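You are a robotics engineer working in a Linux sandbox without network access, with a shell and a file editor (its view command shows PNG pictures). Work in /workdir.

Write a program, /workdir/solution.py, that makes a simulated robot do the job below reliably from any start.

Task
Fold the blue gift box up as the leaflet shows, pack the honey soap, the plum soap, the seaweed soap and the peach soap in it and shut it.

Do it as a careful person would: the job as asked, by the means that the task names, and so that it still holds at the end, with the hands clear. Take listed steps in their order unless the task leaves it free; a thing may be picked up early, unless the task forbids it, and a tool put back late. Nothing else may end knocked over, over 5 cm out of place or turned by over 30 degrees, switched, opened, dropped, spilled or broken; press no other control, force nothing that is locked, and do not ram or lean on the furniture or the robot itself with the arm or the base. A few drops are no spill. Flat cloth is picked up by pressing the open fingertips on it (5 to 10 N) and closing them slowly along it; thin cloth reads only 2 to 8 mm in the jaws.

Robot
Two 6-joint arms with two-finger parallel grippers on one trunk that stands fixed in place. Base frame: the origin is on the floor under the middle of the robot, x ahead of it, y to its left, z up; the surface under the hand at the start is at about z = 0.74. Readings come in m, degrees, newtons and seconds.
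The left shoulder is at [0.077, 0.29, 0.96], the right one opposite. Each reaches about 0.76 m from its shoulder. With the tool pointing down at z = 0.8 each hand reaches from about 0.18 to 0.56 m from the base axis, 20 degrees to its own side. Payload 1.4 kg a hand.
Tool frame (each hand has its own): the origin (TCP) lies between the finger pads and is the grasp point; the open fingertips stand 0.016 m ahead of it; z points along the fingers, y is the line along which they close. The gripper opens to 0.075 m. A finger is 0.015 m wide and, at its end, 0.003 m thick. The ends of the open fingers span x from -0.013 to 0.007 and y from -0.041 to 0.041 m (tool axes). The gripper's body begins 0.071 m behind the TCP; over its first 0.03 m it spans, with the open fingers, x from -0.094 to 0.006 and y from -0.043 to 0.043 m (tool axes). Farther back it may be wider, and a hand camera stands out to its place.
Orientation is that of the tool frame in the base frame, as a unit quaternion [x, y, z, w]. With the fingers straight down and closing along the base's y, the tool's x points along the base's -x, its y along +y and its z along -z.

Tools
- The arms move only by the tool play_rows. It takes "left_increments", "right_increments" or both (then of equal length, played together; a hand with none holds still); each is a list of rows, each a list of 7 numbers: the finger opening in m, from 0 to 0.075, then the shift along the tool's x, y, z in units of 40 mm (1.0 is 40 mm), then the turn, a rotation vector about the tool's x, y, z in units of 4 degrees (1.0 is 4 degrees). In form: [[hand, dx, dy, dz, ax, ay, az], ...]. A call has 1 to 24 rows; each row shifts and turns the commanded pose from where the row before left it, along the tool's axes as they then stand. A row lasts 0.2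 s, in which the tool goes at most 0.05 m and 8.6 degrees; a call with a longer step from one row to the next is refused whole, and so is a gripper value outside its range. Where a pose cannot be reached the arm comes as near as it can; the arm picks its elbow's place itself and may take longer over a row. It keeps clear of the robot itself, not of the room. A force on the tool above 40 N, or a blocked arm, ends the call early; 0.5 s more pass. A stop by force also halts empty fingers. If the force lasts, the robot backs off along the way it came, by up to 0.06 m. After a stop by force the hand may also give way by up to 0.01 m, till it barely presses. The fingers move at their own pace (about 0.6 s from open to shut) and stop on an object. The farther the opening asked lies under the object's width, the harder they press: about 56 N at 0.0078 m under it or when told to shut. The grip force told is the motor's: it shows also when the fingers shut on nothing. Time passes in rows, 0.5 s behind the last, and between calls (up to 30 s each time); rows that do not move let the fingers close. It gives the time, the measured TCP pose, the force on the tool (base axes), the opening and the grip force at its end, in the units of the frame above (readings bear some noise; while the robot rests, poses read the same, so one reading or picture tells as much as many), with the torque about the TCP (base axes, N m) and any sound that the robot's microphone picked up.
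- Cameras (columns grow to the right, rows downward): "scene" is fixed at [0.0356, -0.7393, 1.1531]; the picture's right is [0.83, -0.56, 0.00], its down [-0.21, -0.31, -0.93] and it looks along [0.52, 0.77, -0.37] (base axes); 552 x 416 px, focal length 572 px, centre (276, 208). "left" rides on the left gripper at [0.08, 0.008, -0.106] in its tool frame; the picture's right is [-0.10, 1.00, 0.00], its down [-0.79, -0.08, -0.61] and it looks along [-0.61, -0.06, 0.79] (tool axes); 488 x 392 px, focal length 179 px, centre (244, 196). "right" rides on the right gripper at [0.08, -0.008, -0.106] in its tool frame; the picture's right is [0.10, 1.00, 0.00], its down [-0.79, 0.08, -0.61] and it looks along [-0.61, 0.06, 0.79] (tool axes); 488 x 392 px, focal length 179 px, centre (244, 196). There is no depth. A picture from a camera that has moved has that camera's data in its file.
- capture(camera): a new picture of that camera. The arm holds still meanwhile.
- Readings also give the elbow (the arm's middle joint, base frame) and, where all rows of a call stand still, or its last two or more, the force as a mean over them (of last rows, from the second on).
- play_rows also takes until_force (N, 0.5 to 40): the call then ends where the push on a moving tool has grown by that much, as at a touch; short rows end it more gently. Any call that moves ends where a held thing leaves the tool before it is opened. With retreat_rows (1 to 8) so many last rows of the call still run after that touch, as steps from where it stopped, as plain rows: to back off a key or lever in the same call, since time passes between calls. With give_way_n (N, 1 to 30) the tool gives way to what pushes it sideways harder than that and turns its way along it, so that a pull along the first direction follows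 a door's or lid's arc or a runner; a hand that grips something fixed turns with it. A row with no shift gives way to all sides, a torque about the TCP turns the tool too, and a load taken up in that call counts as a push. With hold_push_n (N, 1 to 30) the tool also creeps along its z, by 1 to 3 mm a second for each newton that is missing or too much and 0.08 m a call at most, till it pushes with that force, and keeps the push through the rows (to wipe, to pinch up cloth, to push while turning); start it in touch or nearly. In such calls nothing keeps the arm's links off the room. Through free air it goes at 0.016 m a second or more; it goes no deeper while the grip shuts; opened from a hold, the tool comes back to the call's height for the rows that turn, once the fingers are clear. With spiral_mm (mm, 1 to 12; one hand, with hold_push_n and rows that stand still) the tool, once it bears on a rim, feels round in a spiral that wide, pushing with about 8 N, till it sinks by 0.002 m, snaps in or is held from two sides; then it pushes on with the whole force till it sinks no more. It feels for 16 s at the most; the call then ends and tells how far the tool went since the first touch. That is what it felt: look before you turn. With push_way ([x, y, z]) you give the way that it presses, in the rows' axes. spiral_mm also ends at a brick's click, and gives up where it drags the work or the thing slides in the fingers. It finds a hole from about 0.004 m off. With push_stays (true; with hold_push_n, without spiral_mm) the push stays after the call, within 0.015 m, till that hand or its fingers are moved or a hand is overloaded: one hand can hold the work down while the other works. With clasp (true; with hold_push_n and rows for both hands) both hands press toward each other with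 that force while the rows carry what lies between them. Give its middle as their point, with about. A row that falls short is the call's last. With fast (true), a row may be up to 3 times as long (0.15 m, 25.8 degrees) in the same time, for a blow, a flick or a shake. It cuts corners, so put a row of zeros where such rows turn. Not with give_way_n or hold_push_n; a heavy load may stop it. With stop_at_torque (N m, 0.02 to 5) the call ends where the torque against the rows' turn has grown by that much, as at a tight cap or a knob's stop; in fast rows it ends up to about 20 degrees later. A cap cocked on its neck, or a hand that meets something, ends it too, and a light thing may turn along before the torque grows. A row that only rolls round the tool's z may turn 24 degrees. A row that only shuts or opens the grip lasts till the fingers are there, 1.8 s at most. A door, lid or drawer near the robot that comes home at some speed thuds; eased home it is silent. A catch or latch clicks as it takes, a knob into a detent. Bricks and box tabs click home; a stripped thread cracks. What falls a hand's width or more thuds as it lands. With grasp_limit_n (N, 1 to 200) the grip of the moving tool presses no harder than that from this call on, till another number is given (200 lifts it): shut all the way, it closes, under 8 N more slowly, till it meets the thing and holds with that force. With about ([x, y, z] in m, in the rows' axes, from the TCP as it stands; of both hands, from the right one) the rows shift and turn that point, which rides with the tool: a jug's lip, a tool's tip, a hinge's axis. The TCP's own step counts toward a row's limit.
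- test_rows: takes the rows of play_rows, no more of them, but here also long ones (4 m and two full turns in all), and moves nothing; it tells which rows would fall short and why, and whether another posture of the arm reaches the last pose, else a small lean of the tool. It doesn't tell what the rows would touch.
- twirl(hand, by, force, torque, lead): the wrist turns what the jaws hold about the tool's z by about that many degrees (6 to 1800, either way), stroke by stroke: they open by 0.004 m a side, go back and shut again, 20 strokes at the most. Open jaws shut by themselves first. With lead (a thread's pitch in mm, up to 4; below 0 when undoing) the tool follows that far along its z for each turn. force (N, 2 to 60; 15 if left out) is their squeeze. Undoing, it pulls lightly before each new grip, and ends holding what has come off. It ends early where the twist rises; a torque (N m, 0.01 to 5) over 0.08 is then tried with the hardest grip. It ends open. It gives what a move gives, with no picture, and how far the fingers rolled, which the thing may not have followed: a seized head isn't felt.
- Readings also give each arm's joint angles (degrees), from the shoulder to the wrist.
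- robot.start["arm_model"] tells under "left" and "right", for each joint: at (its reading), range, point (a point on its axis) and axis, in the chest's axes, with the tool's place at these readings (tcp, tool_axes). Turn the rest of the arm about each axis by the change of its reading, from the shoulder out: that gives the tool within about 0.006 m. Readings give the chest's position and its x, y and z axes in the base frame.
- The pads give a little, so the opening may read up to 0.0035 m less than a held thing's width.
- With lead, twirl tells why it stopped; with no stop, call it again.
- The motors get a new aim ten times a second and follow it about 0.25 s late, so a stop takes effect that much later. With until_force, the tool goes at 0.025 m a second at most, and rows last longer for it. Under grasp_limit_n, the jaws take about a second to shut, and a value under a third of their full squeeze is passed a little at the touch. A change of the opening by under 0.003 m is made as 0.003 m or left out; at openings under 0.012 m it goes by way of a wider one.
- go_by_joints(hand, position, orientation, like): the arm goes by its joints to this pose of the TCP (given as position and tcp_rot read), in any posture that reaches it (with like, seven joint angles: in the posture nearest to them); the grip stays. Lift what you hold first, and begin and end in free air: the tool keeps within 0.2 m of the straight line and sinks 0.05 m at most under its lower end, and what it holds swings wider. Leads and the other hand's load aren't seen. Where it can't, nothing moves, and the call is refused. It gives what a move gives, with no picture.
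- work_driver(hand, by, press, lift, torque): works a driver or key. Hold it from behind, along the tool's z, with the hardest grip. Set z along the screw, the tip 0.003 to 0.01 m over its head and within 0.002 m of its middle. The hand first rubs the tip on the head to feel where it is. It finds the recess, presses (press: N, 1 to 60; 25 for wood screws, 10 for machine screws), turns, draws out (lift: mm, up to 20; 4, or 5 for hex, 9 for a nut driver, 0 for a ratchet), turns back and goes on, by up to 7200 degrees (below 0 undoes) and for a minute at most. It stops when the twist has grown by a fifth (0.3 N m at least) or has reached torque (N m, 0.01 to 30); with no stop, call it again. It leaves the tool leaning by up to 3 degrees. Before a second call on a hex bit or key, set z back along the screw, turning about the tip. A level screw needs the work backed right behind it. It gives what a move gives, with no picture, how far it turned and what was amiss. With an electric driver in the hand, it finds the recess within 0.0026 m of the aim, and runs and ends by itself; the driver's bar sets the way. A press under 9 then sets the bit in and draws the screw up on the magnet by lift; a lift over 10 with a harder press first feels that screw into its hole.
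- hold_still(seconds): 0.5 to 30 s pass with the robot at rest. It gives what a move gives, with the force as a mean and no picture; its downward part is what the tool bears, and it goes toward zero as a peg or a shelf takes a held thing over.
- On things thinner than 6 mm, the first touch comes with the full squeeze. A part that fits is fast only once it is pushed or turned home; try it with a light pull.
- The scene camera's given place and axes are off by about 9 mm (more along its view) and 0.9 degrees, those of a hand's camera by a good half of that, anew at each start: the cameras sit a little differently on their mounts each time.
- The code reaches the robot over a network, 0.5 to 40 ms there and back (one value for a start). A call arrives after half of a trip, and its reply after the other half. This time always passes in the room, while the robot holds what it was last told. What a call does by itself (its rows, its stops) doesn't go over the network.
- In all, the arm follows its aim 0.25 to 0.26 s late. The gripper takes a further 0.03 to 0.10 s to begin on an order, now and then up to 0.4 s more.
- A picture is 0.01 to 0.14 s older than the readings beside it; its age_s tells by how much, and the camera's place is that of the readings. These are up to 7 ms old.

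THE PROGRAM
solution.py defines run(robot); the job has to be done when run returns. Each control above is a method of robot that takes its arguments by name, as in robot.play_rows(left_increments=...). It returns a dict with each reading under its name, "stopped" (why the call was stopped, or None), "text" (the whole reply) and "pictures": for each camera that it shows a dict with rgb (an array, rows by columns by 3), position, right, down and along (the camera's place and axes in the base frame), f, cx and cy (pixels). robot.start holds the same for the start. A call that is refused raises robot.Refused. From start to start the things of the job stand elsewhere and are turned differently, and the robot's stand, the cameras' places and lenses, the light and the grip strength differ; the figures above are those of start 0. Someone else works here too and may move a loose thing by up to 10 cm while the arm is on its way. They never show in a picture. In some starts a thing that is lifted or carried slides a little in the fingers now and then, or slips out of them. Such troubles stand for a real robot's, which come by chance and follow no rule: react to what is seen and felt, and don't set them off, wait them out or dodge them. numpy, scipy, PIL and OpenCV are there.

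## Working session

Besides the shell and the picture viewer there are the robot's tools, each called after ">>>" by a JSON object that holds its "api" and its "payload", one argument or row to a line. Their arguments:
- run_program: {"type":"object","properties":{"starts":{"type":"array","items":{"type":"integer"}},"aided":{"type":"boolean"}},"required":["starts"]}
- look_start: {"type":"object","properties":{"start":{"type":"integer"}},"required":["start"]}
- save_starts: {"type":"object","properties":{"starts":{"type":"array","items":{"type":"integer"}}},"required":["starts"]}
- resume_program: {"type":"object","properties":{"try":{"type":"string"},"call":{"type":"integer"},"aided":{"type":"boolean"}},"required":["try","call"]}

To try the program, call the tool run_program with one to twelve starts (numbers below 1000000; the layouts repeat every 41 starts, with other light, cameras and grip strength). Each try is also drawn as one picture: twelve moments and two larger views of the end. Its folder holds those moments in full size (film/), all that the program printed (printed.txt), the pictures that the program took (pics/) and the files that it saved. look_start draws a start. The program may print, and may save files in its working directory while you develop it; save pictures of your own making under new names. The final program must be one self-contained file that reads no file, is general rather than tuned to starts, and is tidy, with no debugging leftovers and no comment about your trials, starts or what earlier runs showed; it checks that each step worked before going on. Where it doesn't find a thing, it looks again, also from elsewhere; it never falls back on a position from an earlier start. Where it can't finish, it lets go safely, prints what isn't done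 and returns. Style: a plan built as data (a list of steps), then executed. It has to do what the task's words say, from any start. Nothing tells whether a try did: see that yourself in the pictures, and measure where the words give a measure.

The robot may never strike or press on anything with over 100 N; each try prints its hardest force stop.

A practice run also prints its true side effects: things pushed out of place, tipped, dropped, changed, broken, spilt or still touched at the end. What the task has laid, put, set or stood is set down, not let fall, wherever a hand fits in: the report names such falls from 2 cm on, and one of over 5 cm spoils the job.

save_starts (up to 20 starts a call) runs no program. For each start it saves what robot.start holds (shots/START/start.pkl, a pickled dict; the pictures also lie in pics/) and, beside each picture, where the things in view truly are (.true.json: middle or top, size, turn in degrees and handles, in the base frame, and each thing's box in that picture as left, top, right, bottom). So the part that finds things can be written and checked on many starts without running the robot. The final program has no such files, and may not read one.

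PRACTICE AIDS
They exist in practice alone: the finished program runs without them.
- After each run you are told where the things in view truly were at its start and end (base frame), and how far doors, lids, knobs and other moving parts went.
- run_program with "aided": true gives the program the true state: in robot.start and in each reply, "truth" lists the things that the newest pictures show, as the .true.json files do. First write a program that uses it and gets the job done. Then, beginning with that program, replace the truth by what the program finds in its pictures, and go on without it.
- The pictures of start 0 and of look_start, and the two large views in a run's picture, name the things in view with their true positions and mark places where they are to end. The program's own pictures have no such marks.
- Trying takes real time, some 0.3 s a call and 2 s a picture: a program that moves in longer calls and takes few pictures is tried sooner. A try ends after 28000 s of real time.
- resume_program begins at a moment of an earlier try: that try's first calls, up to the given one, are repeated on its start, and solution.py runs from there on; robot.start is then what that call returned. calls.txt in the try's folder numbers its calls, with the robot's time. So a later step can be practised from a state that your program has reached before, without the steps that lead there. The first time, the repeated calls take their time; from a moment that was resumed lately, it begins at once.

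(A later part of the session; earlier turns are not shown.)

>>> {"api": "resume_program", "payload": {
  "try": "051_start23",
  "call": 252,
  "aided": true
}}

```text
start 23: the program ran to its end; ended at 429 s after 47 calls; force stops 0; side effects: gift box left back ear is still touched; gift box right inner is still touched; gift box right dust is still touched; picture: runs/053_start23/film.png
truly, at the start (base frame, m): blue gift box middle [0.444, -0.01, 0.75], turned -90.0 degrees; honey soap middle [0.576, 0.369, 0.758], turned -109.0 degrees; blue gift box inside top [0.448, -0.01, 0.751], turned -90.0 degrees; plum soap middle [0.37, -0.324, 0.758], turned -51.0 degrees; seaweed soap middle [0.493, 0.327, 0.758], turned 129.0 degrees; peach soap middle [0.5, -0.272, 0.758], turned 41.0 degrees; blue gift box right front ear middle [0.36, -0.128, 0.75], turned to -0.0 degrees (shut 90.0, open 0.0); blue gift box front wall middle [0.358, -0.01, 0.75], turned to 0.0 degrees (shut 90.0, open 0.0); blue gift box right outer wall middle [0.444, -0.136, 0.75], turned to 0.0 degrees (shut 90.0, open 0.0); blue gift box right wall top middle [0.444, -0.168, 0.75], turned to -0.0 degrees (shut 90.0, open 0.0); blue gift box left front ear middle [0.36, 0.108, 0.75], turned to -0.0 degrees (shut 90.0, open 0.0); blue gift box right inner wall middle [0.444, -0.2, 0.75], turned to -0.0 degrees (shut 90.0, open 0.0); blue gift box left outer wall middle [0.444, 0.116, 0.75], turned to 0.0 degrees (shut 90.0, open 0.0); blue gift box right back ear middle [0.528, -0.128, 0.75], turned to 0.0 degrees (shut 90.0, open 0.0); blue gift box back wall middle [0.53, -0.01, 0.75], turned to -0.0 degrees (shut 90.0, open 0.0); gift box work board middle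 [0.528, -0.01, 0.744], turned -90.0 degrees
truly, at the end (base frame, m): blue gift box middle [0.385, -0.003, 0.752], turned -98.0 degrees; honey soap middle [0.576, 0.369, 0.758], turned -109.0 degrees; plum soap middle [0.37, -0.324, 0.758], turned -51.0 degrees; seaweed soap middle [0.493, 0.327, 0.758], turned 129.0 degrees; peach soap middle [0.5, -0.272, 0.758], turned 41.0 degrees; blue gift box left back ear middle [0.428, 0.081, 0.781], turned to 99.0 degrees (shut 90.0, open 0.0); blue gift box right wall top middle [0.368, -0.123, 0.807], turned to 36.1 degrees (shut 90.0, open 0.0); blue gift box right outer wall middle [0.37, -0.111, 0.778], turned to 65.5 degrees (shut 90.0, open 0.0); blue gift box right inner wall middle [0.372, -0.094, 0.815], turned to 69.3 degrees (shut 90.0, open 0.0); blue gift box left outer wall middle [0.403, 0.121, 0.753], turned to 0.6 degrees (shut 90.0, open 0.0); blue gift box left front ear middle [0.366, 0.093, 0.781], turned to 90.8 degrees (shut 90.0, open 0.0); blue gift box right front ear middle [0.34, -0.092, 0.779], turned to 90.0 degrees (shut 90.0, open 0.0); blue gift box right lid wing middle [0.441, -0.12, 0.866], turned to -32.1 degrees (shut 90.0, open 0.0); blue gift box left wall top middle [0.407, 0.153, 0.754], turned to -0.2 degrees (shut 90.0, open 0.0); blue gift box left lid wing middle [0.459, 0.096, 0.87], turned to -1.0 degrees (shut 90.0, open 0.0); blue gift box back wall middle [0.439, -0.011, 0.783], turned to 91.9 degrees (shut 90.0, open 0.0)
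truly, parts that move: blue gift box right front ear turns from 90 (shut) to 0 (open) degrees: -0 at the start, -0 to 108.9 on the way, 90 at the end; blue gift box front wall turns from 90 (shut) to 0 (open) degrees: 0 at the start, 0 to 0 on the way, 0 at the end; blue gift box right outer wall turns from 90 (shut) to 0 (open) degrees: 0 at the start, 0 to 90.8 on the way, 65.5 at the end; blue gift box right wall top turns from 90 (shut) to 0 (open) degrees: -0 at the start, -0 to 64.9 on the way, 36.1 at the end; blue gift box left front ear turns from 90 (shut) to 0 (open) degrees: -0 at the start, -0 to 91 on the way, 90.8 at the end; blue gift box right inner wall turns from 90 (shut) to 0 (open) degrees: -0 at the start, -0 to 128.1 on the way, 69.3 at the end; blue gift box left outer wall turns from 90 (shut) to 0 (open) degrees: 0 at the start, 0 to 0.8 on the way, 0.6 at the end; blue gift box right back ear turns from 90 (shut) to 0 (open) degrees: 0 at the start, 0 to 0 on the way, 0 at the end
```

```bash
cd /workdir; dev/log | sed 's/lfe=91 liw=24 //; s/rlw=-11 //' | cut -c1-200
```

```text
STEP 22 release #252
 t399  r [-12. -93.  40.] err [ 1.  6. -2.] F [-0.9 -1.4  2.5] g11.8
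  #255 open bw=91 fw=88 lbe=90 l=-8 rbe=90 rfe=90 riw=128 row=90 rwt=43 [0.389, -0.014, 0.75] -92.0 
 t402  r [-12. -93.  40.] err [ 1.  5. -1.] F [-0.6 -1.1  1.9] g5.6
  #258 grip14 bw=91 fw=88 lbe=90 l=-8 rbe=90 rfe=90 riw=126 row=90 rwt=53 [0.389, -0.015, 0.75] -92.0 
 t404  r [-12. -93.  40.] err [-3.  4. -5.] F [ -0.8  -1.  -16.9] g5.6
  #261 slide bw=91 fw=88 lbe=90 l=-8 rbe=90 rfe=90 riw=125 row=90 rwt=54 [0.389, -0.015, 0.75] -91.0 
 t406  r [-12. -93.  40.] err [ -6.   2. -10.] F [ -1.9  -1.4 -21.6] g5.9
  #264 slide bw=91 fw=88 lbe=90 l=-8 rbe=90 rfe=90 riw=125 row=90 rwt=55 [0.389, -0.015, 0.75] -91.0 
 t407  r [-12. -93.  40.] err [-10.   2. -22.] F [ -4.8  -2.7 -20.2] g5.9
  #267 slide bw=91 fw=88 lbe=90 l=-8 rbe=90 rfe=90 riw=124 row=90 rwt=55 [0.389, -0.015, 0.75] -92.0 
 t410  r [-12. -93.  40.] err [-1.  2. -4.] F [-1.2 -1.1  3.4] g11.8
  #270 open bw=91 fw=88 lbe=89 l=-8 rbe=90 rfe=90 riw=124 row=90 rwt=45 [0.388, -0.02, 0.75] -91.0 
 t413  r [-12. -93.  20.] err [ 3. -0.  5.] F [ 0.8  0.5 -3. ] g5.9
  #273 again bw=91 fw=88 lbe=89 l=-8 rbe=90 rfe=90 riw=126 row=90 rwt=53 [0.388, -0.02, 0.75] -91.0 
 t414  r [-12. -93.  22.] err [3. 1. 3.] F [ 0.3  0.1 -1.7] g30.0
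  #276 back bw=91 fw=88 lbe=89 l=-8 rbe=90 rfe=90 riw=118 row=90 rwt=45 [0.388, -0.02, 0.75] -91.0 
  #279 away bw=91 fw=88 lbe=89 l=-8 rbe=90 rfe=90 riw=74 row=90 rwt=30 [0.388, -0.02, 0.75] -91.0 
 t422  r [ -0. -98.  50.] err [ 3. -4.  0.] F [-0.1  3.2 -0.9] g0.0
  #283 up bw=92 fw=88 lbe=90 l=-8 rbe=90 rfe=90 riw=74 row=90 rwt=30 [0.387, -0.02, 0.75] -92.0 
 t423  r [  0. -98.  45.] err [  4. -11.  -8.] F [-0.1  4.7  0.2] g44.4
  #286 span bw=92 fw=88 lbe=97 l=-8 rbe=90 rfe=91 riw=71 rlw=-35 row=90 rwt=32 [0.38, -0.007, 0.75] -97.0 
 t425  r [  0. -76.  56.] err [-4. -7. 13.] F [  3.   11.7 -11. ] g45.1
  #289 on bw=92 fw=88 lbe=97 l=-8 rbe=90 rfe=107 riw=50 rlw=-33 row=91 rwt=54 [0.381, -0.005, 0.75] -97.0 
 t426  r [  0. -76.  56.] err [-4. -7. 11.] F [  2.5  11.7 -19.3] g45.9
  #292 ridge bw=92 fw=88 lbe=97 l=-8 rbe=90 rfe=109 riw=44 rlw=-34 row=91 rwt=61 [0.381, -0.005, 0.75] -97.0 
 t428  r [  0. -76.  56.] err [-3. -8.  8.] F [  2.   11.6 -28.7] g46.2
  #295 ridge bw=92 fw=88 lbe=97 l=-8 rbe=90 rfe=103 riw=40 rlw=-34 row=91 rwt=65 [0.381, -0.005, 0.75] -97.0 
   NOTE 296 stops so far: 1
   NOTE 296 stopped in row 4 (right hand): the arm was blocked; the commanded pose is now the measured one
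FAILED Trouble('a move ended early: stopped in row 4 (right hand): the arm was blocked; the commanded pose is now the measured one')
[('test_release', "go('ridge', [over(WIDTH - 0.02, 0.056, 62, (0, -3, -f), 0.045)] * 2)"), ('go', "job.move(hand, ways, **k); show(job, hand); job.locate(tag, ('scene', ")]
  #299 end bw=92 fw=88 lbe=99 l=-8 rbe=90 rfe=90 riw=68 rlw=-32 row=66 rwt=36 [0.385, -0.003, 0.752] -98.0 1
```

```bash
cd /workdir; ls; ls dev; wc -l dev/*.py
```

```text
dev
pics
runs
shots
solution.py
start0
tr.py
v
coll.pkl
core.py
des.py
devtail.py
dry.py
e1.py
fitcoll.py
kin.py
lib0.py
lib1.py
log
mk.py
model.py
opt.py
rect.py
rect2.py
sheet.py
spheres.npy
steps.py
x_pry.py
x_t.py
  213 dev/core.py
    9 dev/des.py
   54 dev/devtail.py
   74 dev/dry.py
   29 dev/e1.py
   57 dev/fitcoll.py
   34 dev/kin.py
   68 dev/lib0.py
  121 dev/lib1.py
   11 dev/mk.py
   48 dev/model.py
   37 dev/opt.py
   20 dev/rect.py
    5 dev/rect2.py
   25 dev/sheet.py
  371 dev/steps.py
   25 dev/x_pry.py
   12 dev/x_t.py
 1213 total
```

```bash
cd /workdir; cat dev/core.py; cat dev/model.py
```

```text
import math

import cv2
import numpy as np
from scipy.optimize import least_squares
from scipy.spatial.transform import Rotation


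def vec(*a):
    return np.array(a, float)


def rot(axis, deg):
    x, y, z = np.asarray(axis, float) / np.linalg.norm(axis)
    k = np.array([[0, -z, y], [z, 0, -x], [-y, x, 0]])
    return np.eye(3) + sin(deg) * k + (1 - cos(deg)) * k @ k


def sin(deg):
    return math.sin(math.radians(deg))


def cos(deg):
    return math.cos(math.radians(deg))


def rx(deg):
    return rot((1, 0, 0), deg)


def ry(deg):
    return rot((0, 1, 0), deg)


def rz(deg):
    return rot((0, 0, 1), deg)


def rotvec(R):
    return Rotation.from_matrix(R).as_rotvec()


def turned(v):
    return Rotation.from_rotvec(v).as_matrix()


def wrap(deg):
    return (deg + 180) % 360 - 180


BOARD = 0.749
HANDS = ('left', 'right')
SIDE = {'left': 1, 'right': -1}
OTHER = {'left': 'right', 'right': 'left'}
DOWN = np.diag([-1.0, 1.0, -1.0])
TIP = vec(0.002, 0, 0.016)
JOINTS = [0, 1, 3, 4, 5, 6]
JOINT_STIFFNESS = vec(80, 80, 80, 11, 10, 10)


class Trouble(Exception):
    """A move or a step did not go as planned."""


class Arm:
    """Kinematics of one arm."""

    def __init__(self, model, chest, chest_axes):
        self.at = np.array(model['at'])[JOINTS]
        self.range = np.array(model['range'])[JOINTS]
        self.point = np.array(model['point'])[JOINTS] @ chest_axes + chest
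        self.axis = np.array(model['axis'])[JOINTS] @ chest_axes
        self.axis /= np.linalg.norm(self.axis, axis=1)[:, None]
        self.tcp = np.array(model['tcp']) @ chest_axes + chest
        self.axes = Rotation.from_matrix((np.array(model['tool_axes']) @ chest_axes).T).as_matrix()

    def forward(self, q):
        R, t, points, axes = np.eye(3), np.zeros(3), [], []
        for point, axis, angle in zip(self.point, self.axis, q - self.at):
            points.append(R @ point + t)
            axes.append(R @ axis)
            turn = rot(axis, angle)
            t = t + R @ (point - turn @ point)
            R = R @ turn
        return R @ self.tcp + t, R @ self.axes, np.array(points), np.array(axes)

    def inverse(self, p, R, q):
        for _ in range(60):
            at, axes_at, points, axes = self.forward(q)
            error = np.r_[p - at, 0.2 * rotvec(R @ axes_at.T)]
            if np.linalg.norm(error) < 5e-5:
                break
            J = np.r_[np.cross(axes, at - points).T, 0.2 * axes.T]
            step = np.degrees(np.linalg.solve(J.T @ J + 1e-4 * np.eye(6), J.T @ error))
            q = np.clip(q + step * min(1, 15 / abs(step).max()), self.range[:, 0], self.range[:, 1])
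        return q, np.linalg.norm(error)


class Way:
    """A waypoint: the tool's point `at` goes to p, turned as R, with that opening, pushing with `push`."""

    def __init__(self, p, R, grip=0.0, at=TIP, push=(0, 0, 0)):
        self.p, self.R, self.grip = np.array(p, float), R, grip
        self.at, self.push = np.array(at, float), np.array(push, float)

    def but(self, shift=(0, 0, 0), **changes):
        return Way(**{**vars(self), 'p': self.p + shift, **changes})

    def toward(self, end, part):
        p = self.p + self.R @ (end.at - self.at)
        return Way(p + part * (end.p - p), self.R @ turned(part * rotvec(self.R.T @ end.R)),
                   end.grip, end.at, self.push + part * (end.push - self.push))

    def gentle(self, end, part):
        """How much of the way one row may cover, so that the fingers come down slowly on the box and the board."""
        start, here, last = (self.toward(end, f).height() for f in (0, part, 1))
        return np.interp(here, (0.02, 0.04, 0.085, 0.13), (0.005, 0.011, 0.012, 0.04)) / max(start - last, 1e-6)

    def height(self):
        tips = [TIP + (0, side * self.grip / 2, 0) - self.at for side in (-1, 1)]
        return min((self.p + self.R @ tip)[2] for tip in tips) - BOARD


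class Rig:
    """Moves both hands through waypoints and keeps track of what they were told."""

    def __init__(self, robot):
        self.robot, self.last = robot, robot.start
        chest, axes = np.array(self.last['chest position']), np.array(self.last['chest axes'])
        self.arm = {h: Arm(self.last['arm_model'][h], chest, axes) for h in HANDS}
        self.told, self.way, self.q = {}, {}, {}
        for hand in HANDS:
            self.sync(hand, min(0.075, self.opening(hand)))

    def pose(self, hand):
        return np.array(self.last[hand + '_position']), Rotation.from_quat(self.last[hand + '_tcp_rot']).as_matrix()

    def joints(self, hand):
        return np.array(self.last[hand + '_joint angles'])[JOINTS]

    def opening(self, hand):
        return self.last[hand + '_grip_width']

    def point(self, hand):
        p, R = self.pose(hand)
        return p + R @ self.way[hand].at

    def sync(self, hand, grip):
        p, R = self.told[hand] = self.pose(hand)
        self.q[hand] = self.joints(hand)
        self.way[hand] = Way(p + R @ TIP, R, grip)

    def aim(self, hand, way):
        """The pose to ask for, so that the soft joints push as the waypoint says."""
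        arm, p = self.arm[hand], way.p - way.R @ way.at
        q, error = arm.inverse(p, way.R, self.q[hand])
        if error > 1e-3:
            raise Trouble('the %s hand cannot reach %s' % (hand, way.p.round(3)))
        self.q[hand] = q
        if not way.push.any():
            return p, way.R
        a, A, points, axes = arm.forward(q)
        b, B = arm.forward(q + np.degrees(np.cross(axes, way.p - points) @ way.push / JOINT_STIFFNESS))[:2]
        return p + b - a, B @ A.T @ way.R

    def push(self, hand):
        """The force of the tool, from how far its joints trail their aim."""
        arm, q = self.arm[hand], self.joints(hand)
        a, A, points, axes = arm.forward(q)
        (p, R), (told_p, told_R) = self.pose(hand), self.told[hand]
        lag = np.radians(arm.inverse(a + told_p - p, told_R @ R.T @ A, q)[0] - q)
        weight = vec(1, 1, 1, 4, 4, 4)
        levers = np.cross(axes, a + A @ self.way[hand].at - points)
        return np.linalg.lstsq(levers * weight[:, None], weight * JOINT_STIFFNESS * lag, rcond=None)[0]

    def torque(self, hand):
        """The torque on the tool about its working point."""
        lever = self.pose(hand)[0] - self.point(hand)
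        return np.array(self.last[hand + '_ft_torque']) + np.cross(lever, self.last[hand + '_ft_force'])

    def move(self, ways, step=0.03, turn=8, newton=3.0, **options):
        """Plays lists of waypoints, by hand, side by side. step, turn and newton limit the change per row."""
        ways = {h: w if isinstance(w, list) else [w] for h, w in ways.items()}
        told, now, rows = dict(self.told), dict(self.way), {h: [] for h in ways}
        for k in range(max(map(len, ways.values()))):
            ends = {h: w[min(k, len(w) - 1)] for h, w in ways.items()}
            count = 1
            for h, end in ends.items():
                start = now[h].toward(end, 0)
                count = max(count, np.linalg.norm(end.p - start.p) / step, np.linalg.norm(end.push - start.push) / newton,
                            np.degrees(np.linalg.norm(rotvec(start.R.T @ end.R))) / turn)
            count, done = math.ceil(count - 1e-6), 0.0
            while done < 1 - 1e-6:
                done = min(1.0, done + min(1 / count, *(now[h].gentle(end, done) for h, end in ends.items())))
                aims = {h: self.aim(h, now[h].toward(end, done)) for h, end in ends.items()}
                parts = math.ceil(max(max(np.linalg.norm(p - told[h][0]) / 0.048, 1,
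                                          np.degrees(np.linalg.norm(rotvec(told[h][1].T @ R))) / 8.4)
                                      for h, (p, R) in aims.items()))
                for h, (p, R) in aims.items():
                    shift, spin, axes = (p - told[h][0]) / parts, rotvec(told[h][1].T @ R) / parts, told[h][1]
                    for _ in range(parts):
                        rows[h].append([float(ends[h].grip), *(axes.T @ shift / 0.04), *(np.degrees(spin) / 4)])
                        axes = axes @ turned(spin)
                    told[h] = p, R
            now.update(ends)
        self.told, self.way = told, now
        for i in range(0, len(next(iter(rows.values()))), 24):
            self.last = self.robot.play_rows(**{h + '_increments': r[i:i + 24] for h, r in rows.items()}, **options)
            if self.last['stopped'] or 'out of reach' in self.last['text']:
                for h in ways:
                    self.sync(h, now[h].grip)
                raise Trouble('a move ended early: %s' % (self.last['stopped'] or 'out of reach'))


# The box. Its frame: origin under the middle of the base, x toward the lid, y along the creases of the long walls.
CARD = 0.002
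DEPTH, WIDTH, WALL = 0.056, 0.096, 0.06
MIRROR = np.diag([1.0, -1.0, 1.0])
EAR = [(0.057, 0.0935), (0.057, 0.142), (0.062, 0.147), (0.098, 0.147), (0.114, 0.116), (0.115, 0.0935)]


def both_sides(half):
    return half + [(x, -y) for x, y in reversed(half)]


def make_panels():
    """name: (parent, a point of its crease, the way from the crease into the panel, outline), all as the blank lies flat."""
    panels = {
        'base': (None, (0, 0), (1, 0), both_sides([(-0.056, 0.096), (0.056, 0.096)])),
        'front': ('base', (-0.056, 0), (-1, 0), both_sides([(-0.1156, 0.0935), (-0.056, 0.0935)])),
        'back': ('base', (0.056, 0), (1, 0), both_sides([(0.056, 0.0935), (0.116, 0.0935)])),
        'lid': ('back', (0.116, 0), (1, 0), both_sides([(0.116, 0.0878), (0.2257, 0.0878)])),
        'tuck': ('lid', (0.2257, 0), (1, 0), both_sides([(0.2257, 0.086), (0.26, 0.086), (0.273, 0.08), (0.279, 0.066)])),
    }
    for side, s in SIDE.items():
        for name, parent, y, outline in (
                ('outer', 'base', 0.096, [(-0.056, 0.096), (-0.056, 0.156), (0.056, 0.156), (0.056, 0.096)]),
                ('top', side + ' outer', 0.156, [(-0.056, 0.156), (-0.056, 0.1606), (0.056, 0.1606), (0.056, 0.156)]),
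                ('inner', side + ' top', 0.1606, [(-0.053, 0.1606), (-0.053, 0.2195), (0.053, 0.2195), (0.053, 0.1606)]),
                ('front ear', 'front', 0.0935, [(-x, y) for x, y in EAR]),
                ('back ear', 'back', 0.0935, EAR),
                ('wing', 'lid', 0.0878, [(0.118, 0.0878), (0.133, 0.112), (0.152, 0.128), (0.176, 0.136), (0.202, 0.136), (0.223, 0.0878)])):
            panels[side + ' ' + name] = (parent, (0, s * y), (0, s), [(a, s * b) for a, b in outline])
    return panels


PANELS = make_panels()


def panel_frames(folds):
    """Where each panel stands in the box's frame, as (R, t), with the creases folded by these angles."""
    frames = {}
    for name, (parent, crease, outward, _) in PANELS.items():
        if parent is None:
            frames[name] = np.eye(3), np.zeros(3)
            continue
        R, t = frames[parent]
        point, turn = vec(*crease, CARD / 2), rot((outward[1], -outward[0], 0), folds.get(name, 0))
        frames[name] = R @ turn, t + R @ (point - turn @ point)
    return frames
```

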